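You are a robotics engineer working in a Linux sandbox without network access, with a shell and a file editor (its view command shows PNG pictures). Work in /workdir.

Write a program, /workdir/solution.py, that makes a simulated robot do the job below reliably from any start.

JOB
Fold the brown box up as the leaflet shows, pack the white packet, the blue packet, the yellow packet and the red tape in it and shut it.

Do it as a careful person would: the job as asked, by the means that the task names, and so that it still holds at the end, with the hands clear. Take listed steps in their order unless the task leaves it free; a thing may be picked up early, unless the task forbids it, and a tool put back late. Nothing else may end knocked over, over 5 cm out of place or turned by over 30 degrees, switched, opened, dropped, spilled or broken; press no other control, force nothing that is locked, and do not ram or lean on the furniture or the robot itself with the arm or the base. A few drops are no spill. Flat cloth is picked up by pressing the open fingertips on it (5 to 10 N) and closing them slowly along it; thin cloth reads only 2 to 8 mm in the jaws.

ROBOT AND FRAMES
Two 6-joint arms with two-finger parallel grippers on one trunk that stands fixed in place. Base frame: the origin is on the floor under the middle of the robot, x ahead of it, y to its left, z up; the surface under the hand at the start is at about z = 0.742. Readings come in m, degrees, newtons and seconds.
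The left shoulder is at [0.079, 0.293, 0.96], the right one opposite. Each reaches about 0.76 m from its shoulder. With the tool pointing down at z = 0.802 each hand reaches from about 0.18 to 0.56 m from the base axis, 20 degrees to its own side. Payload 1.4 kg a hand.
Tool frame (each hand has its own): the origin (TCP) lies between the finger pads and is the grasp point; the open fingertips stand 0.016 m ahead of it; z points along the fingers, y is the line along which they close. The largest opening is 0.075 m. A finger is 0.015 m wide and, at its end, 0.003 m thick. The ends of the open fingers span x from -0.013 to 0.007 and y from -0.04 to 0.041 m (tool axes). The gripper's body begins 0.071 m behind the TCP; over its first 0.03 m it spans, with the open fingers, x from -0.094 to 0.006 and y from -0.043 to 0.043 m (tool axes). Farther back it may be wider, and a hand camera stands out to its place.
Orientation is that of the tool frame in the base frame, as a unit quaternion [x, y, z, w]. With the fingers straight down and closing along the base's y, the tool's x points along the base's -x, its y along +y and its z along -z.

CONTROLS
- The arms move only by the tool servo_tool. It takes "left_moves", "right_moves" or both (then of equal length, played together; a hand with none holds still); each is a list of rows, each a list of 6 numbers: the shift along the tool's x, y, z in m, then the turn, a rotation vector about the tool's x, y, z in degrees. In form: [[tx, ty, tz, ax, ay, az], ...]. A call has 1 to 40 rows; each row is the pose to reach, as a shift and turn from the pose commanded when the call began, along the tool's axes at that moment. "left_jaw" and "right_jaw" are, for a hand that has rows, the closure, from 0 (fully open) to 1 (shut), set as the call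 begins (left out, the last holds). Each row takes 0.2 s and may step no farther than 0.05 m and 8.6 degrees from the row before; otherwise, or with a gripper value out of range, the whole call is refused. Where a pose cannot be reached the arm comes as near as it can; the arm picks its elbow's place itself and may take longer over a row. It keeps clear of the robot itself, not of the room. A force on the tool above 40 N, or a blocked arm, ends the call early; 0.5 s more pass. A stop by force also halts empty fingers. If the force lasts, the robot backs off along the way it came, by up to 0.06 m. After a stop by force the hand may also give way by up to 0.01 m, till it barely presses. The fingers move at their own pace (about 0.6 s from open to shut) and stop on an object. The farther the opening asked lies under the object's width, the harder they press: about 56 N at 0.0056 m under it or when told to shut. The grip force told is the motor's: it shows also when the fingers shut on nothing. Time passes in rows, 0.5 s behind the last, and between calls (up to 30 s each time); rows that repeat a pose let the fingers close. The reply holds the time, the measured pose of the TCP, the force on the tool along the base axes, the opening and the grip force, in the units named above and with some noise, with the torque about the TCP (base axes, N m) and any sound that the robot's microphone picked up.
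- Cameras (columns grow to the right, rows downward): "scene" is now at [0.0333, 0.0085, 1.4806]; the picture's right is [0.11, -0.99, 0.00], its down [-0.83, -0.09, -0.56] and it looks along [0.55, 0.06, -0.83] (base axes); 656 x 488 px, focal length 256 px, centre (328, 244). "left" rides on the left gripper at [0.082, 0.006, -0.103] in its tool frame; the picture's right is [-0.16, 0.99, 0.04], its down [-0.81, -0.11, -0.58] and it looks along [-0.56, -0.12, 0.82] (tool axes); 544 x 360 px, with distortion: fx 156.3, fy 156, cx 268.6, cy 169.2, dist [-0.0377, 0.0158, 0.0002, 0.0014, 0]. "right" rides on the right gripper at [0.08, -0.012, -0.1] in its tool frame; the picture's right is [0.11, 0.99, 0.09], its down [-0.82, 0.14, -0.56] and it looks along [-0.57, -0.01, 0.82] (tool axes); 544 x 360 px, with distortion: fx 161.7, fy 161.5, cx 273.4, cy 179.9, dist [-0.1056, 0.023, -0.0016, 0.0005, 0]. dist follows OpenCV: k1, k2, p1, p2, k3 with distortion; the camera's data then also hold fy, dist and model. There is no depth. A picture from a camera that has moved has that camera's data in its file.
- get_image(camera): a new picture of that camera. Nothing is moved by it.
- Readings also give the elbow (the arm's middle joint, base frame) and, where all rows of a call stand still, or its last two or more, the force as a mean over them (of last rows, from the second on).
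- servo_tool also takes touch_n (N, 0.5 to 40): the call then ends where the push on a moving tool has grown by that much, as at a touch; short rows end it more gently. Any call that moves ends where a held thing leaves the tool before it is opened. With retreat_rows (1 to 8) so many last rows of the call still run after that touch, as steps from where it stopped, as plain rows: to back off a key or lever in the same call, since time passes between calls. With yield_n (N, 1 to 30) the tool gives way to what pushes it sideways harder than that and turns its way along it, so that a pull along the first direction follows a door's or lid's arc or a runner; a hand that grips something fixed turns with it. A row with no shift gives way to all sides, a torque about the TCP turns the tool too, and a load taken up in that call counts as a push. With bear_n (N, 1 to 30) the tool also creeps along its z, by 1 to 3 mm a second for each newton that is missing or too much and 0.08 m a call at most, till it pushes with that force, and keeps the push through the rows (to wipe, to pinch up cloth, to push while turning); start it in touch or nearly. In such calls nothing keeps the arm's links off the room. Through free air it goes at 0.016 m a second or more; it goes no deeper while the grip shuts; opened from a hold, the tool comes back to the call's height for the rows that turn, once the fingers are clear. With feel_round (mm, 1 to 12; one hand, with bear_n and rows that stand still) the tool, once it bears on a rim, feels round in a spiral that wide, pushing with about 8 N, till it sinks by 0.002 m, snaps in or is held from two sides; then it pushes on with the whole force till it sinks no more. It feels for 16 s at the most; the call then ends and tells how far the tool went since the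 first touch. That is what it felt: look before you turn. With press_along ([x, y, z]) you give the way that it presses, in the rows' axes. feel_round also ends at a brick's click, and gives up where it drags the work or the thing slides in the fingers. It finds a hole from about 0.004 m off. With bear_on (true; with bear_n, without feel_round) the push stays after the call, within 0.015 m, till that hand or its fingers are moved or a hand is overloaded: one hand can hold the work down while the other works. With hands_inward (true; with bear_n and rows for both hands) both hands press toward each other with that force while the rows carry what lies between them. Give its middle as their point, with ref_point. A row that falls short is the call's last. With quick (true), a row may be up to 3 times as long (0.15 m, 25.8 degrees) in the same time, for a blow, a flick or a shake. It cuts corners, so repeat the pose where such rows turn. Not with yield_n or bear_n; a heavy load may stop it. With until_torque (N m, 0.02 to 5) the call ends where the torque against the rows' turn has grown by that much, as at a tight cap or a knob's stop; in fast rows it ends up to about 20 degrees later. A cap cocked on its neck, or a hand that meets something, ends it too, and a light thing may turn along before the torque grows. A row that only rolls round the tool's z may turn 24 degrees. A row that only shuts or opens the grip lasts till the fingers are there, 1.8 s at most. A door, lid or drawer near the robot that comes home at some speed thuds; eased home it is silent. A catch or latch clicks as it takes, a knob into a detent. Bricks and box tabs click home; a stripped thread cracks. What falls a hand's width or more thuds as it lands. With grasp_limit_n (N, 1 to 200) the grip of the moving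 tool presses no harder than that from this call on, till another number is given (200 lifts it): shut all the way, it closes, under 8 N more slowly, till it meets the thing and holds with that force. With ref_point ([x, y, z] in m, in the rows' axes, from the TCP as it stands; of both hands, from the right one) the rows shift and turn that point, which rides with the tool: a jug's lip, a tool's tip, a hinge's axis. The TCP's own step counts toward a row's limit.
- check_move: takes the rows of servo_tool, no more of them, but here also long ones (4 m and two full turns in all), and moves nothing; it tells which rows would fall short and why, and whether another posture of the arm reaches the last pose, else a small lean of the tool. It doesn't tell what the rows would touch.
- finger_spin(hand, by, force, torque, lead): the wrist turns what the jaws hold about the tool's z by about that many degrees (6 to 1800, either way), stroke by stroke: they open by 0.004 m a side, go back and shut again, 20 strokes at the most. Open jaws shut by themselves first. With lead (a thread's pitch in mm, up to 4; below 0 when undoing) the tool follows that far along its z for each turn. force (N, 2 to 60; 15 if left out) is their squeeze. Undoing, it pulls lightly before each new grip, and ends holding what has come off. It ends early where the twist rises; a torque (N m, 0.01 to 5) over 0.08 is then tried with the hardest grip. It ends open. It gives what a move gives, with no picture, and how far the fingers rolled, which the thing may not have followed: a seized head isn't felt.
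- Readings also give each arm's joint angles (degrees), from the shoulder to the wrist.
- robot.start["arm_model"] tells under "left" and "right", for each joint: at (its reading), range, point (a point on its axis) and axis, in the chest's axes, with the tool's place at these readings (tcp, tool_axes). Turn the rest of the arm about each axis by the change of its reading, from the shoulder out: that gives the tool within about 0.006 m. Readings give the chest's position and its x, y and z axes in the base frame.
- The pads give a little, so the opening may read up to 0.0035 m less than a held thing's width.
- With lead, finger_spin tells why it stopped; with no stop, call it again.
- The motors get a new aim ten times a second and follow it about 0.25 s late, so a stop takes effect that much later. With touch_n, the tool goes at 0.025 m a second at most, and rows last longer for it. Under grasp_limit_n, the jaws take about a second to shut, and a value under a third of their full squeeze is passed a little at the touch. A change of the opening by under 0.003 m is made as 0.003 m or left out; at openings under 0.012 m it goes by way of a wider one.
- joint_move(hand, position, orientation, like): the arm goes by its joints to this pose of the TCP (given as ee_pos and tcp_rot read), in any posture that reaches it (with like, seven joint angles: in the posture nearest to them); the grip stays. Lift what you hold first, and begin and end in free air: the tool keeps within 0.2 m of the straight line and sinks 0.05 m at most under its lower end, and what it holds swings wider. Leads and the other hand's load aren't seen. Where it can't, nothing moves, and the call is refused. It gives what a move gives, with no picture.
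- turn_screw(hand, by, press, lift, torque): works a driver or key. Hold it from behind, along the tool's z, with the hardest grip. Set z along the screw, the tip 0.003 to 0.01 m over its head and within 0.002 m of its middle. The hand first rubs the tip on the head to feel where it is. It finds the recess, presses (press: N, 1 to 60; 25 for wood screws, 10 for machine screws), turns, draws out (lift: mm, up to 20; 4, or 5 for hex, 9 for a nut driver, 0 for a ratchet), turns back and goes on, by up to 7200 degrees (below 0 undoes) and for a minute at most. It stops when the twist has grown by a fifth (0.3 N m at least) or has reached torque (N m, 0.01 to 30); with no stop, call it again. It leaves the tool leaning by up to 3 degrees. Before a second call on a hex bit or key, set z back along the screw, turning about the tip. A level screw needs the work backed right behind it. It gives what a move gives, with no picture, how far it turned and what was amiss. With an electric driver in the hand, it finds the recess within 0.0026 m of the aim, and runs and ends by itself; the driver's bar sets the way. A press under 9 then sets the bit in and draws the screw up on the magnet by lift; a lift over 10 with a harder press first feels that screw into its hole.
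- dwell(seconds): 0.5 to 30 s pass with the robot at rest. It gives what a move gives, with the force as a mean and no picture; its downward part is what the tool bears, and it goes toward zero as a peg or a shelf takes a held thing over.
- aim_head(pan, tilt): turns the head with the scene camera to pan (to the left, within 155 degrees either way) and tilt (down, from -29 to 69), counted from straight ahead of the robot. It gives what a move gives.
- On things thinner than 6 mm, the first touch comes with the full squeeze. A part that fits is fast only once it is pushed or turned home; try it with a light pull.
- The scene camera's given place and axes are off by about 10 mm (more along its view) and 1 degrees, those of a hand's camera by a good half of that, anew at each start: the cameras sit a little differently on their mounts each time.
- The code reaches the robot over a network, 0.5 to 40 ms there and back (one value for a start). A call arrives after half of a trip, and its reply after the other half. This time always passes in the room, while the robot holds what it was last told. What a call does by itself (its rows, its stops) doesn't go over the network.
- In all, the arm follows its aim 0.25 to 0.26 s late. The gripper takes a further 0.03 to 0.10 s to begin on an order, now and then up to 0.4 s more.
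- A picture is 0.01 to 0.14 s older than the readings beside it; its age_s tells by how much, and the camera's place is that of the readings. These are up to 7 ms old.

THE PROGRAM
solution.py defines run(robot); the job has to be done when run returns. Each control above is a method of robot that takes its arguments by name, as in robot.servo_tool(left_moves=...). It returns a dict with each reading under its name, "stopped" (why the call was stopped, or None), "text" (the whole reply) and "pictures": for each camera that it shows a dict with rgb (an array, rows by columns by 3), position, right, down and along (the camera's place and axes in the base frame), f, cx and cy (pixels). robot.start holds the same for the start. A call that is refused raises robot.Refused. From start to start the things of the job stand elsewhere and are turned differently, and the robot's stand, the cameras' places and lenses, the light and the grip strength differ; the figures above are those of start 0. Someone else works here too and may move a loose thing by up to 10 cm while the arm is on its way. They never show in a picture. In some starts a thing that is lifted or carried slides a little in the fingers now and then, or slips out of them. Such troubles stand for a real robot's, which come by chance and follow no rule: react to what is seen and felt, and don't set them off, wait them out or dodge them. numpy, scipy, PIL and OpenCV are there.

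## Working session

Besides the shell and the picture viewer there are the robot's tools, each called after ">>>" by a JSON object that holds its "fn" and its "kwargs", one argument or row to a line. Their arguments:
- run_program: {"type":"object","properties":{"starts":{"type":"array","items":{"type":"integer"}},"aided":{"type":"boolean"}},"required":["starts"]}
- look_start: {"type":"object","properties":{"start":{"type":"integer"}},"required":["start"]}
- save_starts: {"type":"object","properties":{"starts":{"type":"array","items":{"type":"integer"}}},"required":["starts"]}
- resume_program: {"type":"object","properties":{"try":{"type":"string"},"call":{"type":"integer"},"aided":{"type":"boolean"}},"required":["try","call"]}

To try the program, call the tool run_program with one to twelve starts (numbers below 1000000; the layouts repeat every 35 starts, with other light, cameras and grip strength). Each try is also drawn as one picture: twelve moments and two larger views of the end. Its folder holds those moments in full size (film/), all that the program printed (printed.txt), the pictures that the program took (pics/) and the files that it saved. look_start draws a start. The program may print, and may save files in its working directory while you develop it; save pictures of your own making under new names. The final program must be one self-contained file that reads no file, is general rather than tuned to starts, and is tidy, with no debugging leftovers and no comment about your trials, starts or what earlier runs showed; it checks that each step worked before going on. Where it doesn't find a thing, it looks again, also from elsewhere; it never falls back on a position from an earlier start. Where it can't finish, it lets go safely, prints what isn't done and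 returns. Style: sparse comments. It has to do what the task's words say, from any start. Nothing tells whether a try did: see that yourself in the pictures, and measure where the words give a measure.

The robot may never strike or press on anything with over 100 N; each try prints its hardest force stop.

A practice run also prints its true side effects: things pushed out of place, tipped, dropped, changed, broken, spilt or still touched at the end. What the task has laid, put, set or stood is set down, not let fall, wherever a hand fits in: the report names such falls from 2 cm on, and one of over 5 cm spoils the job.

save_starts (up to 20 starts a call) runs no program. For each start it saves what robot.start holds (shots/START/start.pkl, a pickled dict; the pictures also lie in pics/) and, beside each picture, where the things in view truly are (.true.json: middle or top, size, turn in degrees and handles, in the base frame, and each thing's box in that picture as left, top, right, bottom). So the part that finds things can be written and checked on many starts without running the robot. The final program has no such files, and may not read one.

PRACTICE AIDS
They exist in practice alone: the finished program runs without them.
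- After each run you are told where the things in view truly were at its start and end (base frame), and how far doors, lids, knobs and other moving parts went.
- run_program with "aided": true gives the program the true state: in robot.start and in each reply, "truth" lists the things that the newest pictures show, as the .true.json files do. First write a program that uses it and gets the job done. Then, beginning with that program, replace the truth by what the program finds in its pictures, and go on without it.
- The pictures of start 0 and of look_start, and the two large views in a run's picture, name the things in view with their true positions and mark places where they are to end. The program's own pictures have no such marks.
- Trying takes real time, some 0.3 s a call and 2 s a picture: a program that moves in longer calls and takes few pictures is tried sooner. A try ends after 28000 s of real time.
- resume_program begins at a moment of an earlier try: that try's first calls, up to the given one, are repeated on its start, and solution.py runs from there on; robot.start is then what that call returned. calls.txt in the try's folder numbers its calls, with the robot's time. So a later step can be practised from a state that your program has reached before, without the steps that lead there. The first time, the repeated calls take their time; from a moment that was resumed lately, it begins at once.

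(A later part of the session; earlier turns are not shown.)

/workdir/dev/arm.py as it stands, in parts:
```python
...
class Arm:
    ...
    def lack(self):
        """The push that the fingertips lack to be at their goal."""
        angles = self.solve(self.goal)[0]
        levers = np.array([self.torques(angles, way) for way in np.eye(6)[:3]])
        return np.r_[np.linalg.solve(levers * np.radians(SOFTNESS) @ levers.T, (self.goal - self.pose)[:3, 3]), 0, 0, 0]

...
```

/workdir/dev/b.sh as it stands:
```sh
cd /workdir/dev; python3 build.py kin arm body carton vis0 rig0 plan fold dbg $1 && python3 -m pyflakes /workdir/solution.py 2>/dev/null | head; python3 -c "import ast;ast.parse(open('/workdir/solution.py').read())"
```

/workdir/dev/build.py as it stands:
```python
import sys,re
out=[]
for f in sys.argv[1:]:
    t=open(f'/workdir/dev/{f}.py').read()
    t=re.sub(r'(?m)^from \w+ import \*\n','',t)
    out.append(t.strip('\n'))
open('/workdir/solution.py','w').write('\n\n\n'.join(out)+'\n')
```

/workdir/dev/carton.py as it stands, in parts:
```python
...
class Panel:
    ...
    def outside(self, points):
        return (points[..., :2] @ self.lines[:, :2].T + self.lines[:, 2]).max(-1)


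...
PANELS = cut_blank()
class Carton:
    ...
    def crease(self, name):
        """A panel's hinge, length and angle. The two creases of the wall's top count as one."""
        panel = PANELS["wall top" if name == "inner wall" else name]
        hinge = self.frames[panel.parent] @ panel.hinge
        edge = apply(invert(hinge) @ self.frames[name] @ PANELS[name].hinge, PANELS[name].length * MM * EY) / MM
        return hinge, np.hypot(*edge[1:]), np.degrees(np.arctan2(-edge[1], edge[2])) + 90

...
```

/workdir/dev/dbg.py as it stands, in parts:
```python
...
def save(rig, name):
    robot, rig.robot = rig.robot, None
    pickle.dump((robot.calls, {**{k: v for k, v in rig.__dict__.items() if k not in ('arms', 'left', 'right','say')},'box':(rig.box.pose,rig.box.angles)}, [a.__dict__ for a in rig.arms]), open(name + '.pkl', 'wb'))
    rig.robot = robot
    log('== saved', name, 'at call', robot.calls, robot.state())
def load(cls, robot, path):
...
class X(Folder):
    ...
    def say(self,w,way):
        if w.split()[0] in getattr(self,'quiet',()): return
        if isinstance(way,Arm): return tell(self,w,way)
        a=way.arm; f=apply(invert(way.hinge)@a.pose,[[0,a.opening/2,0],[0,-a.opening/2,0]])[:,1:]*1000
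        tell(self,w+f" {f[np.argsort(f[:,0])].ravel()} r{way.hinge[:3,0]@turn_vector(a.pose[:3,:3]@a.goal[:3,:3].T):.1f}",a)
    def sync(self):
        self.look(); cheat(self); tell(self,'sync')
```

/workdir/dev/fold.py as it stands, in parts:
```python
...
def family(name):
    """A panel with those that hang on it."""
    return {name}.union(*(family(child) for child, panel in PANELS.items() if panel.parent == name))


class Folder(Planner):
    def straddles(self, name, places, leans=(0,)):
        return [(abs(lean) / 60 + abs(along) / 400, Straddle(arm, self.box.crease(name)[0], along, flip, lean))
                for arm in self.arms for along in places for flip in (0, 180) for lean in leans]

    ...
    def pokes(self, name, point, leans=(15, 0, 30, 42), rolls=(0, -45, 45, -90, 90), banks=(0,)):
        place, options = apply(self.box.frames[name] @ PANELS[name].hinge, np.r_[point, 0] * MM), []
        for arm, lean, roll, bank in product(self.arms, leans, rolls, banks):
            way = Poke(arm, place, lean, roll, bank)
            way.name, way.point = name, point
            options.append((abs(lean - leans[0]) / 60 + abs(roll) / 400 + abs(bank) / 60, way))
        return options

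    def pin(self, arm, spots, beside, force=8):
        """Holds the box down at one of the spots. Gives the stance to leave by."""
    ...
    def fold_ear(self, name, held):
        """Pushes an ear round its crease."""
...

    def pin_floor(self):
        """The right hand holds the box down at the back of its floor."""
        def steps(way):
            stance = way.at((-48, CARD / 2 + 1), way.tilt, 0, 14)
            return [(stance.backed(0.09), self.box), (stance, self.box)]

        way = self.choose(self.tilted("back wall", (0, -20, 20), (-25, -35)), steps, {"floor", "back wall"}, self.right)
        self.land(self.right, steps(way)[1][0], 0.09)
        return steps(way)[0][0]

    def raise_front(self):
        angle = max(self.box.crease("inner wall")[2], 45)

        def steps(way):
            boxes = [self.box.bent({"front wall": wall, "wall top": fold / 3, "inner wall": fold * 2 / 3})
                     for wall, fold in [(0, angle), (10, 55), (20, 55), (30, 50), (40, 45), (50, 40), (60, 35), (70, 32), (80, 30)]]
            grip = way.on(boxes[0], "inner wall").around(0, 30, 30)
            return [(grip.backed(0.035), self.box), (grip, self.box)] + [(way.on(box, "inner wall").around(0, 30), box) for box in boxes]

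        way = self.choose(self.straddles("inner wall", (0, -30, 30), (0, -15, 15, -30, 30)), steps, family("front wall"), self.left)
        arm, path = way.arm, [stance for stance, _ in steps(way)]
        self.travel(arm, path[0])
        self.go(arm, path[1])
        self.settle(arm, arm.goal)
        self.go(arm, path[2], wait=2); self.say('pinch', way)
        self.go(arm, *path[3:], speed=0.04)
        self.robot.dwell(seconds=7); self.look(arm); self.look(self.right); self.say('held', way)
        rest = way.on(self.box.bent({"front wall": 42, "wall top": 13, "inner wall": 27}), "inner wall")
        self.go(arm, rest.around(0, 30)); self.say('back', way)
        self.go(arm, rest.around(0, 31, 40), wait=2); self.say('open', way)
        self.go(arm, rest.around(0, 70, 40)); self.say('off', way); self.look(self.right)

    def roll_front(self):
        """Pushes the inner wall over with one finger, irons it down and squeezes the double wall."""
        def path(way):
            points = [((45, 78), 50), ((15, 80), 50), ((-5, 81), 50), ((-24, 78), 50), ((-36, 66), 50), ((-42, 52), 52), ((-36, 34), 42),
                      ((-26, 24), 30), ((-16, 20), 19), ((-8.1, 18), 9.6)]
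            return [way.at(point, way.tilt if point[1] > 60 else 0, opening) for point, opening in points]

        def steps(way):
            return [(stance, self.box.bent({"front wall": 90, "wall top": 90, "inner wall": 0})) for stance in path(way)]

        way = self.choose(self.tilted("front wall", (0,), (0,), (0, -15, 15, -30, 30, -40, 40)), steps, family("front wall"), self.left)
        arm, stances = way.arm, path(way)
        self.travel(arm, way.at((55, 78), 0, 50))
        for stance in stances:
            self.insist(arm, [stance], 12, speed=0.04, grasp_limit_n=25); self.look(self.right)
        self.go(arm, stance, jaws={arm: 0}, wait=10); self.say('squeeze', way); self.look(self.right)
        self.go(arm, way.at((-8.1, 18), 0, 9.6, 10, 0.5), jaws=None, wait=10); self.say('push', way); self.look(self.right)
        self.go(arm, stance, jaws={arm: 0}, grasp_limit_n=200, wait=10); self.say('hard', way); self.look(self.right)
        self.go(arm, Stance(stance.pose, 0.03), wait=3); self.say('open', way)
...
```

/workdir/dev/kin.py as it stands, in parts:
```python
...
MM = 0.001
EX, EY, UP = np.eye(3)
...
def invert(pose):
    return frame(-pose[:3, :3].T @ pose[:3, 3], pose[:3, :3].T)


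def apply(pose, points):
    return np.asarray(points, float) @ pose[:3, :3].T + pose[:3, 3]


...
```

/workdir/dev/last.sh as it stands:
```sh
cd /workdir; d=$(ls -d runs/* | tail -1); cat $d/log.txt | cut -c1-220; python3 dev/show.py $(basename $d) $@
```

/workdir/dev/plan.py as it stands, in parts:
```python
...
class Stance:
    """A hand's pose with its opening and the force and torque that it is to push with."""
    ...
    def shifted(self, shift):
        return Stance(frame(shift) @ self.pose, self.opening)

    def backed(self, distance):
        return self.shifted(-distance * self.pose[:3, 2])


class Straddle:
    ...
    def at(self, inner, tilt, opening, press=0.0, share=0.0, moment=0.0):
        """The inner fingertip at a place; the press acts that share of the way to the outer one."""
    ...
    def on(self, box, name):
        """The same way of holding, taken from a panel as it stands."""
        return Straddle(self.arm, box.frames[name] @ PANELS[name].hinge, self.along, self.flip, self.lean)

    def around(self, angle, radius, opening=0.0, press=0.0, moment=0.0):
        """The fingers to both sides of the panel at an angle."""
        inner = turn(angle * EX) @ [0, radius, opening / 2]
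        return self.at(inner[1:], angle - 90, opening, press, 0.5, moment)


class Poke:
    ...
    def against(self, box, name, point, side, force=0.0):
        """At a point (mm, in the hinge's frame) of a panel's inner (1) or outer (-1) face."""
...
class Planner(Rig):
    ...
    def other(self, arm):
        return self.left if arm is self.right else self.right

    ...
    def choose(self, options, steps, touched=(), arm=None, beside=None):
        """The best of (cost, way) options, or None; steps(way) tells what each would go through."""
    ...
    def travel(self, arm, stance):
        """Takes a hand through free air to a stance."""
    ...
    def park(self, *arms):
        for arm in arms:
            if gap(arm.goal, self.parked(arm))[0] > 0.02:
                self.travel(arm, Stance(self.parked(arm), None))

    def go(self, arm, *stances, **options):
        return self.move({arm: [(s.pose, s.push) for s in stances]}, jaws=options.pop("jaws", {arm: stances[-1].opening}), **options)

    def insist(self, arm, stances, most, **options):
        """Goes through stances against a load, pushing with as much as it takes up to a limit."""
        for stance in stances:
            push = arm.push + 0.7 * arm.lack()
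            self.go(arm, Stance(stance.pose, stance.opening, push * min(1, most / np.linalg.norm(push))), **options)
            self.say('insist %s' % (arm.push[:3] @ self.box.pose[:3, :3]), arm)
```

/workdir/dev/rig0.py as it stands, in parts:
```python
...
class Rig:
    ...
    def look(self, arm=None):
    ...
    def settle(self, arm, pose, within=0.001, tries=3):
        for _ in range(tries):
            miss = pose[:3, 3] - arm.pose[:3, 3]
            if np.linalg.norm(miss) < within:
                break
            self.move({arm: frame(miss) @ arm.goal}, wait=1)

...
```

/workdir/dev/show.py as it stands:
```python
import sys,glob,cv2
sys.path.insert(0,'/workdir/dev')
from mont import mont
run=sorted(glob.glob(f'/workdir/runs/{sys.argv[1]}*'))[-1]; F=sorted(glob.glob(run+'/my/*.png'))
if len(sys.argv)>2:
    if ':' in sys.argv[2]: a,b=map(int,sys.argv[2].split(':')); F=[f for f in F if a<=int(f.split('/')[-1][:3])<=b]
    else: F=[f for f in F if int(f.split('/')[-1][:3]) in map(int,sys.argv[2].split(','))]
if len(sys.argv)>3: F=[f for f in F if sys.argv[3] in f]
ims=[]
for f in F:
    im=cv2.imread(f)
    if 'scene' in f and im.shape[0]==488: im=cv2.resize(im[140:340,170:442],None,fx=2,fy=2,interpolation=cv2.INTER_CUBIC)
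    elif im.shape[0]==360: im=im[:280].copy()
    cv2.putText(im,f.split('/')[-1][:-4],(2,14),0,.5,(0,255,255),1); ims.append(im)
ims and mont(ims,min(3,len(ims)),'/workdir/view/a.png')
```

View /workdir/view/a.png

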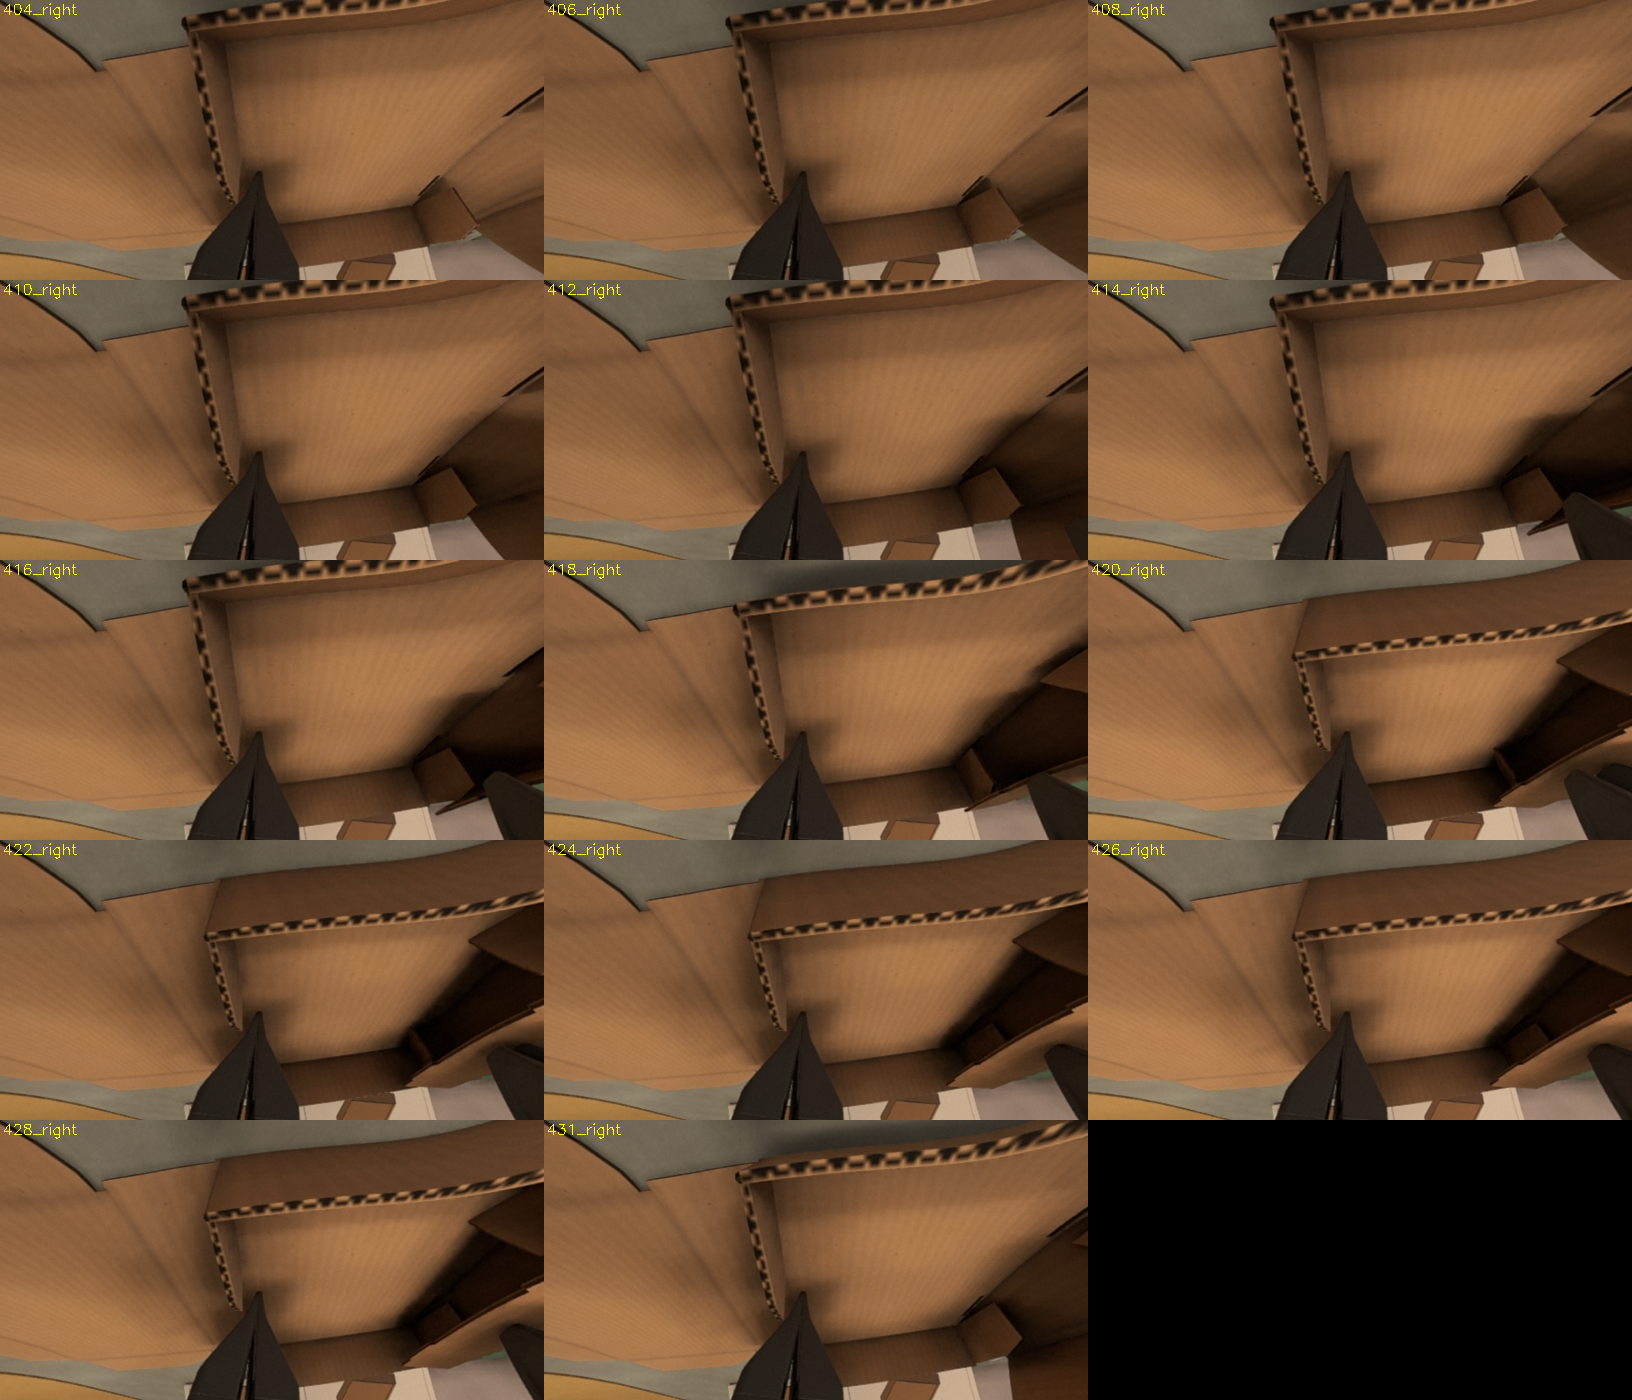

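View /workdir/runs/042_start21/film.png

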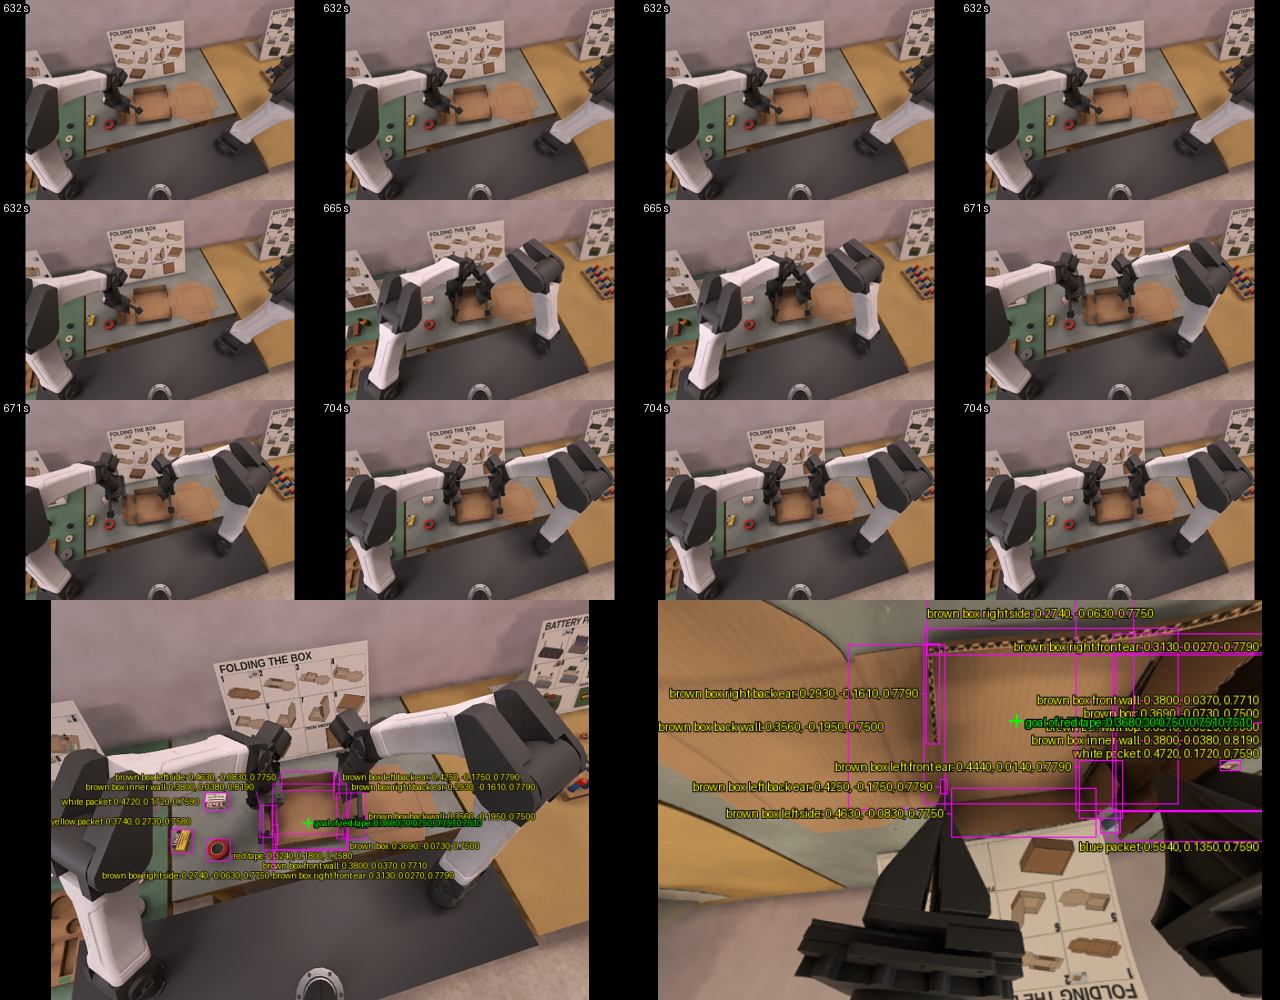

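```bash
cd /workdir && python3 - <<'EOF'
p='dev/fold.py'; t=open(p).read()
a=t.index('    def pin_floor(')
t=t[:a]+'''    def raise_front(self):
        """Pinches the inner wall and draws the front wall up by it."""
        def bent(wall, fold):
            return self.box.bent({"front wall": wall, "wall top": fold / 3, "inner wall": fold * 2 / 3})

        def steps(way):
            boxes = [self.box] + [bent(*angles) for angles in ((10, 55), (22, 53), (35, 48), (48, 42), (60, 38), (70, 35))]
            grip = way.on(self.box, "inner wall").around(0, 30, 30)
            return [(grip.backed(0.035), self.box), (grip, self.box)] + [(way.on(box, "inner wall").around(0, 30), box) for box in boxes]

        way = self.choose(self.straddles("inner wall", (0, -30, 30), (0, -15, 15, -30, 30)), steps, family("front wall"), self.left)
        arm, path = way.arm, [stance for stance, _ in steps(way)]
        self.park(arm)
        above = self.pin(self.right, [("floor", (0, y)) for y in (30, 45, 60)], path, 18)
        self.travel(arm, path[0])
        self.go(arm, path[1])
        self.settle(arm, arm.goal)
        self.go(arm, path[2], wait=2); self.say('pinch', way)
        self.go(arm, *path[3:], speed=0.04)
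        self.robot.dwell(seconds=7); self.say('held', way)
        rest = way.on(bent(35, 40), "inner wall")
        self.go(arm, rest.around(0, 30)); self.say('back', way)
        self.go(arm, rest.around(0, 31, 40), wait=2); self.say('open', way)
        self.go(arm, rest.around(0, 75, 40)); self.say('off', way)
        self.go(self.right, above)

    def roll_front(self):
        """One finger stands the front wall up and irons the inner wall down, the other backs the wall from outside."""
        hinge = self.box.crease("front wall")[0]
        first = apply(invert(hinge) @ self.box.frames["inner wall"] @ PANELS["inner wall"].hinge, [0, 0.012, -0.0015])[1:] / MM
        rows = [(first + [30, 5], -30, 45, None), (first + [5, 0], -30, 45, None), ((15, 60), -30, 45, None), ((-5, 63), -30, 45, 50), ((-17, 63), -30, 45, 60),
                ((-28, 62), -30, 45, 70), ((-38, 59), -30, 45, 80), ((-39, 51), -27, 45, 93), ((-37, 42), -19, 40, 108), ((-33, 33), -8, 34, 125),
                ((-26, 25), 0, 27, 145), ((-17, 21), 0, 18, 163), ((-8.1, 20), 0, 9.6, 180)]

        def steps(way):
            return [(way.at(tip, tilt, opening), self.box.bent({"front wall": 90, "wall top": fold / 2, "inner wall": fold / 2} if fold else {}))
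                    for tip, tilt, opening, fold in rows]

        way = self.choose(self.straddles("front wall", (0,), (0, -15, 15, -30, 30, -40, 40)), steps, family("front wall"), self.left)
        arm, stances = way.arm, [stance for stance, _ in steps(way)]
        self.travel(arm, stances[0])
        above = self.pin(self.right, [("floor", (0, y)) for y in (45, 60, 75)], stances, 14)
        for stance in stances[1:]:
            self.insist(arm, [stance], 10, speed=0.04, grasp_limit_n=25); self.look(self.right)
        self.go(arm, stance, jaws={arm: 0}, wait=10); self.say('squeeze', way); self.look(self.right)
        self.go(arm, way.at((-8.1, 20), 0, 9.6, 10, 0.5), jaws=None, wait=10); self.say('push', way); self.look(self.right)
        self.go(arm, stance, jaws={arm: 0}, grasp_limit_n=200, wait=10); self.say('hard', way); self.look(self.right)
        self.go(arm, Stance(stance.pose, 0.03).backed(0.001), wait=3); self.say('open', way)
        self.go(arm, Stance(stance.pose, 0.03).backed(0.06)); self.say('off', way); self.look(self.right)
        self.go(self.right, above)
'''
open(p,'w').write(t)
EOF
cat > dev/x3.py <<'EOF'
from dbg import *
def run(robot):
    rig = load(X, robot, '040_start21/b'); rig.sync()
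    rig.quiet=('pinch','back','open')
    rig.raise_front(); rig.sync(); save(rig,'c')
    rig.roll_front(); rig.sync(); save(rig,'d')
EOF
bash dev/b.sh x3
```

```text
(no output)
```

>>> {"fn": "resume_program", "kwargs": {
  "try": "040_start21",
  "call": 373,
  "aided": true
}}

```text
start 21: the program ran to its end; ended at 705 s after 60 calls; force stops 0; side effects: none; picture: runs/043_start21/film.png
truly, at the start (base frame, m): brown box middle [0.386, -0.063, 0.75], turned 173.0 degrees; white packet middle [0.472, 0.172, 0.759], turned 78.0 degrees; brown box inside top [0.386, -0.065, 0.751], turned 173.0 degrees; blue packet middle [0.594, 0.135, 0.759], turned 65.0 degrees; yellow packet middle [0.4, 0.222, 0.758], turned -19.0 degrees; red tape middle [0.324, 0.18, 0.758], turned 21.0 degrees; brown box right side middle [0.27, -0.05, 0.75], turned to 0.0 degrees (shut 90.0, open 0.0); brown box right back ear middle [0.256, -0.171, 0.75], turned to 0.0 degrees (shut 90.0, open 0.0); brown box inner wall middle [0.407, 0.115, 0.75], turned to 0.0 degrees (shut 90.0, open 0.0); brown box wall top middle [0.404, 0.087, 0.75], turned to -0.0 degrees (shut 90.0, open 0.0); brown box right front ear middle [0.284, 0.072, 0.75], turned to -0.0 degrees (shut 90.0, open 0.0); brown box back wall middle [0.373, -0.185, 0.75], turned to -0.0 degrees (shut 90.0, open 0.0); brown box front wall middle [0.4, 0.058, 0.75], turned to -0.0 degrees (shut 90.0, open 0.0); small buffing wheel middle [0.301, 0.381, 0.755], turned -74.0 degrees; knurled nut middle [0.372, 0.382, 0.756], turned 108.0 degrees; large buffing wheel middle [0.226, 0.389, 0.755], turned -97.0 degrees
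truly, at the end (base frame, m): brown box middle [0.371, -0.072, 0.75], turned 174.0 degrees; white packet middle [0.472, 0.172, 0.759], turned 78.0 degrees; brown box inside top [0.371, -0.073, 0.751], turned 174.0 degrees; blue packet middle [0.594, 0.135, 0.759], turned 65.0 degrees; yellow packet middle [0.374, 0.273, 0.758], turned -19.0 degrees; red tape middle [0.324, 0.18, 0.758], turned 21.0 degrees; brown box inner wall middle [0.382, 0.027, 0.809], turned to 89.5 degrees (shut 90.0, open 0.0); brown box wall top middle [0.384, 0.05, 0.798], turned to 12.1 degrees (shut 90.0, open 0.0); brown box front wall middle [0.383, 0.037, 0.772], turned to 60.9 degrees (shut 90.0, open 0.0); brown box right front ear middle [0.305, 0.024, 0.785], turned to 100.3 degrees (shut 90.0, open 0.0); brown box right back ear middle [0.285, -0.158, 0.785], turned to 86.5 degrees (shut 90.0, open 0.0); brown box left front ear middle [0.455, 0.008, 0.785], turned to 100.1 degrees (shut 90.0, open 0.0); brown box back wall middle [0.357, -0.193, 0.75], turned to -0.0 degrees (shut 90.0, open 0.0); brown box left back ear middle [0.435, -0.175, 0.785], turned to 84.8 degrees (shut 90.0, open 0.0); brown box right side middle [0.27, -0.06, 0.773], turned to 66.3 degrees (shut 90.0, open 0.0); brown box left side middle [0.472, -0.083, 0.773], turned to 66.5 degrees (shut 90.0, open 0.0)
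truly, parts that move: brown box right side turns from 90 (shut) to 0 (open) degrees: 0 at the start, 0 to 76.7 on the way, 66.3 at the end; brown box right back ear turns from 90 (shut) to 0 (open) degrees: 0 at the start, 0 to 86.6 on the way, 86.5 at the end; brown box inner wall turns from 90 (shut) to 0 (open) degrees: 0 at the start, 0 to 154 on the way, 89.5 at the end; brown box wall top turns from 90 (shut) to 0 (open) degrees: -0 at the start, -0 to 25.7 on the way, 12.1 at the end; brown box right front ear turns from 90 (shut) to 0 (open) degrees: -0 at the start, -0 to 168.7 on the way, 100.3 at the end; brown box back wall turns from 90 (shut) to 0 (open) degrees: -0 at the start, -0 to 0.1 on the way, -0 at the end; brown box front wall turns from 90 (shut) to 0 (open) degrees: -0 at the start, -0 to 110.8 on the way, 60.9 at the end; brown box left front ear turns from 90 (shut) to 0 (open) degrees: 89.1 at the start, 89 to 168.7 on the way, 100.1 at the end
```

```bash
cd /workdir && bash dev/last.sh 405:440 right
```

```text
374 sync: | box377,-67,750/174/0 LBe=85 LFe=89 Ls=78 RBe=87 RFe=90 Rs=76 in=29 top=11
  choose {'things': 1, 'reach': 5} -0.82 ('left', [('along', -30), ('flip', 0), ('lean', 0)])
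  choose {'things': 1, 'arm': 7} -0.89 ('right', [('lean', 15), ('roll', -45), ('bank', 0)])
387 held [-33.   78.7 -31.   79.3] r2.2: l 30.3,-115.7,79.0 e0,-8,-5 F2,-3,-2 o2.1 | box378,-67,750/174/0 fw=64 in=30 top=14
390 off [ -3.1 111.6  35.6 101.4] r0.2: l 29.2,-163.9,106.5 e-1,-2,-0 F1,0,-1 o40.0 | box378,-66,750/174/0 fw=34 in=29 top=12
392 sync: | box374,-68,750/174/0
== saved c at call 392 box374,-68,750/174/0 LBe=85 LFe=89 Ls=78 RBe=87 RFe=90 Rs=76 bw=0 fw=34 in=29 lid=-0 top=12
  choose {'things': 1, 'reach': 4, 'touched': 1} -0.68 ('left', [('along', 0), ('flip', 0), ('lean', -15)])
  choose {'arm': 4} -0.89 ('right', [('lean', 15), ('roll', -45), ('bank', 0)])
399 insist [-0.  -0.2  0.4]: l -1.0,-173.3,36.0 e-1,0,1 F2,-1,2 o45.0 |
401 insist [ 0.  -0.2  0.2]: l -1.9,-138.1,52.5 e-2,-6,2 F2,-3,2 o45.0 | fw=68 in=33 top=15
403 insist [-0.4  1.7 -1.6]: l -1.5,-112.4,54.2 e-1,-0,1 F1,-2,3 o45.0 | LFe=92 RFe=92 fw=90
405 insist [-0.3  1.8 -1.7]: l -1.3,-109.8,54.0 e-1,-10,1 F-1,-5,4 o44.7 | LFe=96 RFe=95 fw=92 in=35 top=17
407 insist [-0.8  4.3 -3.8]: l -0.6,-106.3,53.5 e-1,-17,1 F6,-12,9 o44.5 | box374,-69,750/174/0 LFe=97 RFe=96 Rs=77 in=39 top=20
409 insist [-1.6  7.5 -6.4]: l -3.0,-71.0,50.8 e-3,8,1 F2,-6,5 o45.2 | LFe=146 Ls=71 RFe=148 Rs=72 fw=102 in=47 top=24
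411 insist [-0.9  5.6 -4.9]: l -3.2,-70.4,49.7 e-3,8,7 F1,-5,6 o45.2 | LFe=147 Ls=70 Rs=71 fw=103 in=49
413 insist [-1.   4.9 -5.7]: l -3.3,-70.3,50.4 e-3,9,13 F2,-6,8 o39.8 | box374,-70,750/174/0 LFe=149 Ls=71 RFe=149 Rs=70 fw=104 in=51 top=25
415 insist [-1.7  4.9 -8.5]: l -3.9,-69.7,52.1 e-4,11,20 F4,-7,15 o34.8 | LFe=153 Ls=69 RFe=153 Rs=69 fw=105 in=54 top=26
417 insist [-1.9  3.4 -9.2]: l -5.8,-70.3,50.6 e-6,14,24 F2,-2,15 o28.3 | LFe=161 Ls=66 RFe=161 Rs=66 fw=108 in=64
419 insist [-2.   1.9 -9.6]: l -7.7,-74.5,46.8 e-8,14,24 F4,-3,17 o20.3 | LFe=166 Ls=62 RFe=166 Rs=62 fw=110 in=85 top=23
421 insist [-1.9  1.  -9.8]: l -8.5,-77.4,46.5 e-8,16,25 F3,-1,17 o14.3 | LFe=169 Ls=60 RFe=169 Rs=60 fw=111 in=107 top=20
423 squeeze [-18.3  45.5 -11.3  45.2] r-2.5: l -8.5,-81.8,45.3 e-9,11,23 F2,-0,12 o7.0 | LFe=161 Ls=62 RFe=161 Rs=62 fw=109 in=150 top=9
425 push [-18.3  47.4 -11.3  47.1] r-2.6: l -9.1,-81.8,47.3 e-9,11,25 F1,1,19 o7.0 | in=151 top=8
427 hard [-16.   46.5  -9.8  46.3] r-1.9: l -8.5,-83.7,46.4 e-8,10,24 F2,-1,11 o6.2 | LFe=158 RFe=158 fw=106 in=154
430 off [-17.3  80.6  12.9  80.8] r0.5: l 14.1,-94.4,80.7 e-1,-1,1 F-2,1,-1 o30.2 | LFe=102 Ls=66 RFe=102 Rs=66 fw=61 in=90 top=12
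433 sync: | box371,-72,750/174/0 LFe=100 RBe=86 RFe=100
== saved d at call 433 box371,-72,750/174/0 LBe=85 LFe=100 Ls=66 RBe=86 RFe=100 Rs=66 bw=-0 fw=61 in=90 top=12
```

```bash
cd /workdir
cat > dev/x4.py <<'EOF'
from dbg import *
def run(robot):
    rig = self = load(X, robot, '038_start21/a'); rig.sync()
    for name,force in (('right side',6),('left side',12)):
        angle=self.box.angles[name]; held=150
        def step(way, bend, force=0.0):
            box = self.box.bent({name: bend})
            return way.against(box, name, way.point, -1, force), box
        def steps(way):
            path = [step(way, bend) for bend in np.linspace(angle - 15, held, 6)]
            return [(path[0][0].shifted(0.045 * UP), self.box)] + path
        arm=self.left
        way = self.choose(self.pokes(name, (0, 42)), steps, {name}, arm)
        self.park(arm)
        above = self.pin(self.other(arm), [("lid", (0, 50))], [stance for stance, _ in steps(way)])
        self.travel(arm, steps(way)[0][0])
        self.go(arm, steps(way)[1][0]); self.say('pinch', arm)
        for b0,b1,f in ((angle-15,100,1),(100,120,3),(120,135,5),(135,145,force),(145,150,force*1.5)):
            self.go(arm, *[step(way, bend, f)[0] for bend in np.linspace(b0,b1, 6)[1:]]); self.say('push %s'%f, arm)
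        self.robot.dwell(seconds=7); self.look(arm); self.say('held', arm)
        back = [step(way, bend)[0] for bend in np.linspace(held, 0.45 * held, 10)[1:]]
        self.go(arm, *back, back[-1].shifted(0.045 * UP)); self.say('off', arm)
        self.go(self.other(arm), above); rig.sync()
    save(rig,'a')
EOF
bash dev/b.sh x4
```

```text
(no output)
```

>>> {"fn": "resume_program", "kwargs": {
  "try": "038_start21",
  "call": 309,
  "aided": true
}}

```text
start 21: the program ran to its end; ended at 547 s after 35 calls; force stops 0; side effects: none; picture: runs/044_start21/film.png
truly, at the start (base frame, m): brown box middle [0.386, -0.063, 0.75], turned 173.0 degrees; white packet middle [0.472, 0.172, 0.759], turned 78.0 degrees; brown box inside top [0.386, -0.065, 0.751], turned 173.0 degrees; blue packet middle [0.594, 0.135, 0.759], turned 65.0 degrees; yellow packet middle [0.4, 0.222, 0.758], turned -19.0 degrees; red tape middle [0.324, 0.18, 0.758], turned 21.0 degrees; brown box right side middle [0.27, -0.05, 0.75], turned to 0.0 degrees (shut 90.0, open 0.0); brown box right back ear middle [0.256, -0.171, 0.75], turned to 0.0 degrees (shut 90.0, open 0.0); brown box inner wall middle [0.407, 0.115, 0.75], turned to 0.0 degrees (shut 90.0, open 0.0); brown box wall top middle [0.404, 0.087, 0.75], turned to -0.0 degrees (shut 90.0, open 0.0); brown box right front ear middle [0.284, 0.072, 0.75], turned to -0.0 degrees (shut 90.0, open 0.0); brown box back wall middle [0.373, -0.185, 0.75], turned to -0.0 degrees (shut 90.0, open 0.0); brown box front wall middle [0.4, 0.058, 0.75], turned to -0.0 degrees (shut 90.0, open 0.0); small buffing wheel middle [0.301, 0.381, 0.755], turned -74.0 degrees; knurled nut middle [0.372, 0.382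, 0.756], turned 108.0 degrees; large buffing wheel middle [0.226, 0.389, 0.755], turned -97.0 degrees
truly, at the end (base frame, m): brown box middle [0.376, -0.069, 0.75], turned 174.0 degrees; white packet middle [0.472, 0.172, 0.759], turned 78.0 degrees; brown box inside top [0.376, -0.071, 0.751], turned 174.0 degrees; blue packet middle [0.594, 0.135, 0.759], turned 65.0 degrees; yellow packet middle [0.374, 0.273, 0.758], turned -19.0 degrees; red tape middle [0.324, 0.18, 0.758], turned 21.0 degrees; brown box left side middle [0.467, -0.078, 0.776], turned to 90.7 degrees (shut 90.0, open 0.0); brown box lid middle [0.351, -0.307, 0.75], turned to 0.0 degrees (shut 90.0, open 0.0); brown box back wall middle [0.363, -0.191, 0.75], turned to -0.0 degrees (shut 90.0, open 0.0); brown box right back ear middle [0.268, -0.18, 0.775], turned to -5.9 degrees (shut 90.0, open 0.0); brown box right lid wing middle [0.245, -0.299, 0.75], turned to 0.0 degrees (shut 90.0, open 0.0); brown box left front ear middle [0.49, 0.04, 0.776], turned to -22.9 degrees (shut 90.0, open 0.0); brown box left back ear middle [0.466, -0.198, 0.776], turned to -23.1 degrees (shut 90.0, open 0.0); box leaflet middle [0.665, -0.13, 0.881], turned -91.0 degrees; brown box left lid wing middle [0.458, -0.321, 0.75], turned to 0.0 degrees (shut 90.0, open 0.0); brown box lid flap middle [0.34, -0.419, 0.75], turned to 0.0 degrees (shut 90.0, open 0.0)
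truly, parts that move: brown box right side turns from 90 (shut) to 0 (open) degrees: 0 at the start, 0 to 143.8 on the way, 85.5 at the end; brown box right back ear turns from 90 (shut) to 0 (open) degrees: 0 at the start, -17.6 to 0 on the way, -5.9 at the end; brown box inner wall turns from 90 (shut) to 0 (open) degrees: 0 at the start, 0 to 29.4 on the way, 29.4 at the end; brown box wall top turns from 90 (shut) to 0 (open) degrees: -0 at the start, -0 to 11 on the way, 11 at the end; brown box right front ear turns from 90 (shut) to 0 (open) degrees: -0 at the start, -17.2 to -0 on the way, -5.5 at the end; brown box back wall turns from 90 (shut) to 0 (open) degrees: -0 at the start, -0 to -0 on the way, -0 at the end; brown box front wall turns from 90 (shut) to 0 (open) degrees: -0 at the start, -0 to 0.1 on the way, 0.1 at the end; brown box left front ear turns from 90 (shut) to 0 (open) degrees: -0.2 at the start, -49 to -0.2 on the way, -22.9 at the end
```

```bash
cd /workdir && bash dev/last.sh
```

```text
310 sync: | box379,-69,750/174/0 Ls=82 Rs=81 in=29 top=11
  choose {'things': 1} -1.00 ('left', [('lean', 15), ('roll', 0), ('bank', 0)])
  choose {'arm': 1} -1.00 ('right', [('lean', 15), ('roll', 0), ('bank', 0)])
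317 push 1: l 93.3,1.1,42.0 e1,1,-1 F3,-2,-0 | Rs=95
318 push 3: l 74.1,0.7,38.3 e-2,1,-1 F3,-1,0 | Rs=120
319 push 5: l 61.1,-0.1,33.0 e-4,-0,-0 F5,-1,3 | box380,-69,750/173/0 RFe=-2 Rs=136
320 push 6: l 58.0,-0.2,31.3 e-1,-0,4 F4,-1,6 | box381,-69,750/173/0 RFe=-5 Rs=139
321 push 9.0: l 55.8,0.1,29.4 e-1,0,6 F4,-0,9 | RFe=-12 Rs=142
323 held: l 55.8,0.1,29.4 e-1,0,6 F4,-0,9 | RBe=-18 RFe=-17 Rs=144
326 sync: | RBe=-6 RFe=-6 Rs=86
  choose {'things': 2, 'reach': 8} -0.64 ('left', [('lean', 30), ('roll', -45), ('bank', 0)])
  choose {'arm': 1} -1.00 ('right', [('lean', 15), ('roll', 0), ('bank', 0)])
335 push 1: l -94.9,-0.2,41.5 e1,-0,-2 F-6,3,0 | Ls=100
336 push 3: l -74.3,-0.3,36.2 e3,-0,-4 F-3,1,0 | box380,-69,750/173/0 Ls=123
337 push 5: l -65.1,-0.7,32.3 e1,-1,-2 F-4,0,4 | box379,-69,750/174/0 LBe=-2 LFe=-2 Ls=136
338 push 12: l -61.5,-1.4,31.6 e-1,-1,2 F-8,2,9 | box378,-69,750/174/0 LBe=-10 LFe=-9 Ls=141
339 push 18.0: l -57.4,-2.7,29.0 e1,-3,3 F-8,-1,16 | box377,-69,750/174/0 LBe=-20 LFe=-19 Ls=146
341 held: l -57.4,-2.7,29.0 e1,-3,3 F-8,-1,16 | box376,-69,750/174/0 LBe=-49 LFe=-49 Ls=154
344 sync: | LBe=-23 LFe=-23 Ls=91
== saved a at call 344 box376,-69,750/174/0 LBe=-23 LFe=-23 Ls=91 Lw=0 RBe=-6 Rw=0 bw=-0 flap=0 lid=0
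```

```bash
cd /workdir
python3 - <<'EOF'
p='dev/fold.py'; t=open(p).read()
t=t.replace("[0, 0.012, -0.0015]","[0, 0.028, -0.0015]")
a=t.index("        rows = [(first + [30, 5]"); b=t.index("((-26, 25), 0, 27, 145)")
t=t[:a]+'''        rows = [(first + [25, 0], -30, 45, None), (first, -30, 45, None), ((28, 73), -30, 45, None), ((8, 77), -30, 45, None), ((-12, 74), -30, 45, 30),
                ((-28, 68), -30, 45, 60), ((-36, 61), -30, 45, 80), ((-38, 51), -27, 44, 93), ((-36, 42), -19, 39, 108), ((-32, 33), -8, 33, 125),
                '''+t[b:]
t=t.replace("self.insist(arm, [stance], 10,","self.insist(arm, [stance], 8,")
open(p,'w').write(t)
EOF
cat > dev/x3.py <<'EOF'
from dbg import *
def run(robot):
    rig = load(X, robot, '044_start21/a'); rig.sync()
    rig.quiet=('pinch','back','open','off','held')
    for n in ('left back ear','right back ear','left front ear','right front ear'):
        for k in range(2):
            if rig.box.angles[n]<78: rig.fold_ear(n,144); rig.sync()
    save(rig,'b')
    rig.raise_front(); rig.sync(); save(rig,'c'); rig.quiet=()
    rig.roll_front(); rig.sync(); save(rig,'d')
EOF
bash dev/b.sh x3
```

```text
(no output)
```

>>> {"fn": "resume_program", "kwargs": {
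  "try": "044_start21",
  "call": 344,
  "aided": true
}}

```text
start 21: the program ran to its end; ended at 771 s after 119 calls; force stops 0; side effects: none; picture: runs/045_start21/film.png
truly, at the start (base frame, m): brown box middle [0.386, -0.063, 0.75], turned 173.0 degrees; white packet middle [0.472, 0.172, 0.759], turned 78.0 degrees; brown box inside top [0.386, -0.065, 0.751], turned 173.0 degrees; blue packet middle [0.594, 0.135, 0.759], turned 65.0 degrees; yellow packet middle [0.4, 0.222, 0.758], turned -19.0 degrees; red tape middle [0.324, 0.18, 0.758], turned 21.0 degrees; brown box right side middle [0.27, -0.05, 0.75], turned to 0.0 degrees (shut 90.0, open 0.0); brown box right back ear middle [0.256, -0.171, 0.75], turned to 0.0 degrees (shut 90.0, open 0.0); brown box inner wall middle [0.407, 0.115, 0.75], turned to 0.0 degrees (shut 90.0, open 0.0); brown box wall top middle [0.404, 0.087, 0.75], turned to -0.0 degrees (shut 90.0, open 0.0); brown box right front ear middle [0.284, 0.072, 0.75], turned to -0.0 degrees (shut 90.0, open 0.0); brown box back wall middle [0.373, -0.185, 0.75], turned to -0.0 degrees (shut 90.0, open 0.0); brown box front wall middle [0.4, 0.058, 0.75], turned to -0.0 degrees (shut 90.0, open 0.0); small buffing wheel middle [0.301, 0.381, 0.755], turned -74.0 degrees; knurled nut middle [0.372, 0.382, 0.756], turned 108.0 degrees; large buffing wheel middle [0.226, 0.389, 0.755], turned -97.0 degrees
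truly, at the end (base frame, m): brown box middle [0.367, -0.07, 0.75], turned 174.0 degrees; white packet middle [0.472, 0.172, 0.759], turned 78.0 degrees; brown box inside top [0.367, -0.072, 0.751], turned 174.0 degrees; blue packet middle [0.594, 0.135, 0.759], turned 65.0 degrees; yellow packet middle [0.374, 0.273, 0.758], turned -19.0 degrees; red tape middle [0.324, 0.18, 0.758], turned 21.0 degrees; brown box inner wall middle [0.378, 0.036, 0.808], turned to 73.1 degrees (shut 90.0, open 0.0); brown box wall top middle [0.38, 0.058, 0.794], turned to 27.8 degrees (shut 90.0, open 0.0); brown box front wall middle [0.378, 0.042, 0.77], turned to 51.9 degrees (shut 90.0, open 0.0); brown box right front ear middle [0.313, 0.03, 0.777], turned to 87.9 degrees (shut 90.0, open 0.0); brown box right back ear middle [0.293, -0.159, 0.777], turned to 85.4 degrees (shut 90.0, open 0.0); brown box left front ear middle [0.439, 0.017, 0.777], turned to 88.6 degrees (shut 90.0, open 0.0); brown box left back ear middle [0.421, -0.172, 0.777], turned to 83.5 degrees (shut 90.0, open 0.0); brown box back wall middle [0.355, -0.192, 0.75], turned to 0.0 degrees (shut 90.0, open 0.0); brown box right side middle [0.274, -0.061, 0.776], turned to 86.0 degrees (shut 90.0, open 0.0); brown box left side middle [0.459, -0.079, 0.776], turned to 87.6 degrees (shut 90.0, open 0.0)
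truly, parts that move: brown box right side turns from 90 (shut) to 0 (open) degrees: 0 at the start, 0 to 143.8 on the way, 86 at the end; brown box right back ear turns from 90 (shut) to 0 (open) degrees: 0 at the start, -5.9 to 145.1 on the way, 85.4 at the end; brown box inner wall turns from 90 (shut) to 0 (open) degrees: 0 at the start, 0 to 124.8 on the way, 73.1 at the end; brown box wall top turns from 90 (shut) to 0 (open) degrees: -0 at the start, -0 to 54.6 on the way, 27.8 at the end; brown box right front ear turns from 90 (shut) to 0 (open) degrees: -0 at the start, -17.2 to 149 on the way, 87.9 at the end; brown box back wall turns from 90 (shut) to 0 (open) degrees: -0 at the start, -0.3 to -0 on the way, 0 at the end; brown box front wall turns from 90 (shut) to 0 (open) degrees: -0 at the start, -0 to 91.1 on the way, 51.9 at the end; brown box left front ear turns from 90 (shut) to 0 (open) degrees: -0.2 at the start, -49 to 150.1 on the way, 88.6 at the end
```

```bash
cd /workdir && bash dev/last.sh 444:470 right | grep -v choose
```

```text
345 sync: | box376,-69,750/174/0 LBe=-23 LFe=-23 Ls=91 RBe=-6
358 sync: | box374,-67,750/174/0 LBe=84 Ls=88 Rs=86
374 sync: | RBe=86 RFe=-6 Rs=83
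388 sync: | box373,-67,750/174/0 LFe=89 Ls=86 in=29 top=11
404 sync: | RFe=88 Rs=82
== saved b at call 404 box373,-67,750/174/0 LBe=84 LFe=89 Ls=86 RBe=86 RFe=88 Rs=82 bw=-0 flap=0 fw=0 in=29 top=11
421 sync: | box370,-68,750/174/0 fw=34 top=12
== saved c at call 421 box370,-68,750/174/0 LBe=84 LFe=89 Ls=86 RBe=86 RFe=88 Rs=82 Rw=0 bw=-0 fw=34 in=29 lid=0 top=12
429 insist [-0.1  0.1 -0.1]: l -0.8,-174.6,49.7 e-1,-2,-0 F2,-1,0 o45.0 | fw=35 in=30
431 insist [-0.   0.4 -0.2]: l -0.4,-148.9,62.5 e-0,-4,-1 F-2,-2,-1 o45.0 | fw=54 in=34 top=14
433 insist [-0.1  1.2 -0.5]: l -0.2,-128.4,66.2 e-0,-3,-1 F2,-3,0 o45.0 | fw=69 in=36 top=16
435 insist [-0.2  1.8 -0.7]: l 0.5,-104.5,65.1 e0,1,1 F3,-2,2 o45.0 | RFe=89 fw=86
437 insist [-0.3  1.8 -0.9]: l -0.1,-92.1,59.7 e-0,-3,1 F1,-3,3 o45.0 | LFe=91 RFe=92 fw=90 in=45 top=22
439 insist [-0.6  2.8 -1.9]: l -2.1,-80.1,56.2 e-2,1,5 F-0,-2,2 o45.0 | LFe=97 RFe=93 fw=91 in=53 top=25
441 insist [-0.8  3.4 -3.3]: l -1.8,-79.4,50.7 e-2,-0,8 F3,-6,5 o45.2 | LFe=101 RFe=94 in=60 top=28
443 insist [-1.6  4.9 -6.1]: l -1.9,-80.3,44.8 e-2,-1,7 F2,-6,8 o39.0 | LFe=104 RFe=95 in=75 top=30
445 insist [-1.6  4.5 -6.4]: l -2.0,-82.1,41.0 e-2,-1,8 F4,-9,11 o33.3 | LFe=96 RFe=92 in=96 top=24
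447 insist [-1.6  3.9 -6.8]: l -2.2,-84.1,39.0 e-2,0,12 F4,-7,11 o29.4 | LFe=94 Rs=83 in=105
449 insist [-1.5  3.1 -7.2]: l -2.7,-86.7,39.3 e-3,2,16 F1,-2,14 o23.9 | LFe=91 RFe=91 Rs=84 fw=90 in=112 top=25
451 insist [-1.5  2.3 -7.5]: l -3.2,-89.7,39.6 e-3,4,18 F-0,-1,14 o20.3 | LFe=90 RFe=90 Rs=85 in=115 top=28
453 squeeze [-9.9 38.4  2.8 38.2] r-0.8: l -3.9,-93.1,38.3 e-4,0,16 F1,-2,5 o12.7 | Ls=87 Rs=87 in=125 top=36
455 push [-6.7 37.9  2.7 37.9] r-0.5: l -4.1,-94.6,37.9 e-4,-1,16 F1,-1,13 o9.4 | in=123 top=50
457 hard [-6.  36.   2.1 35.9] r-0.3: l -3.8,-94.6,35.9 e-4,-1,14 F1,-0,2 o8.1 | Ls=88 Rs=88 fw=91 top=55
459 open [-23.   35.5   7.2  34.7] r-1.5: l -5.6,-88.7,35.1 e-6,5,12 F0,-0,2 o30.2 | LFe=89 RFe=89 fw=86 in=100 top=38
460 off [-17.2  80.3  13.   80.3] r0.1: l 14.2,-94.5,80.3 e-1,-1,0 F-2,2,-0 o30.2 | RFe=88 Rs=86 fw=52 in=73 top=28
463 sync: | box367,-70,750/174/0 RBe=85
== saved d at call 463 box367,-70,750/174/0 LBe=84 LFe=89 Ls=88 RBe=85 RFe=88 Rs=86 bw=0 fw=52 in=73 top=28
```

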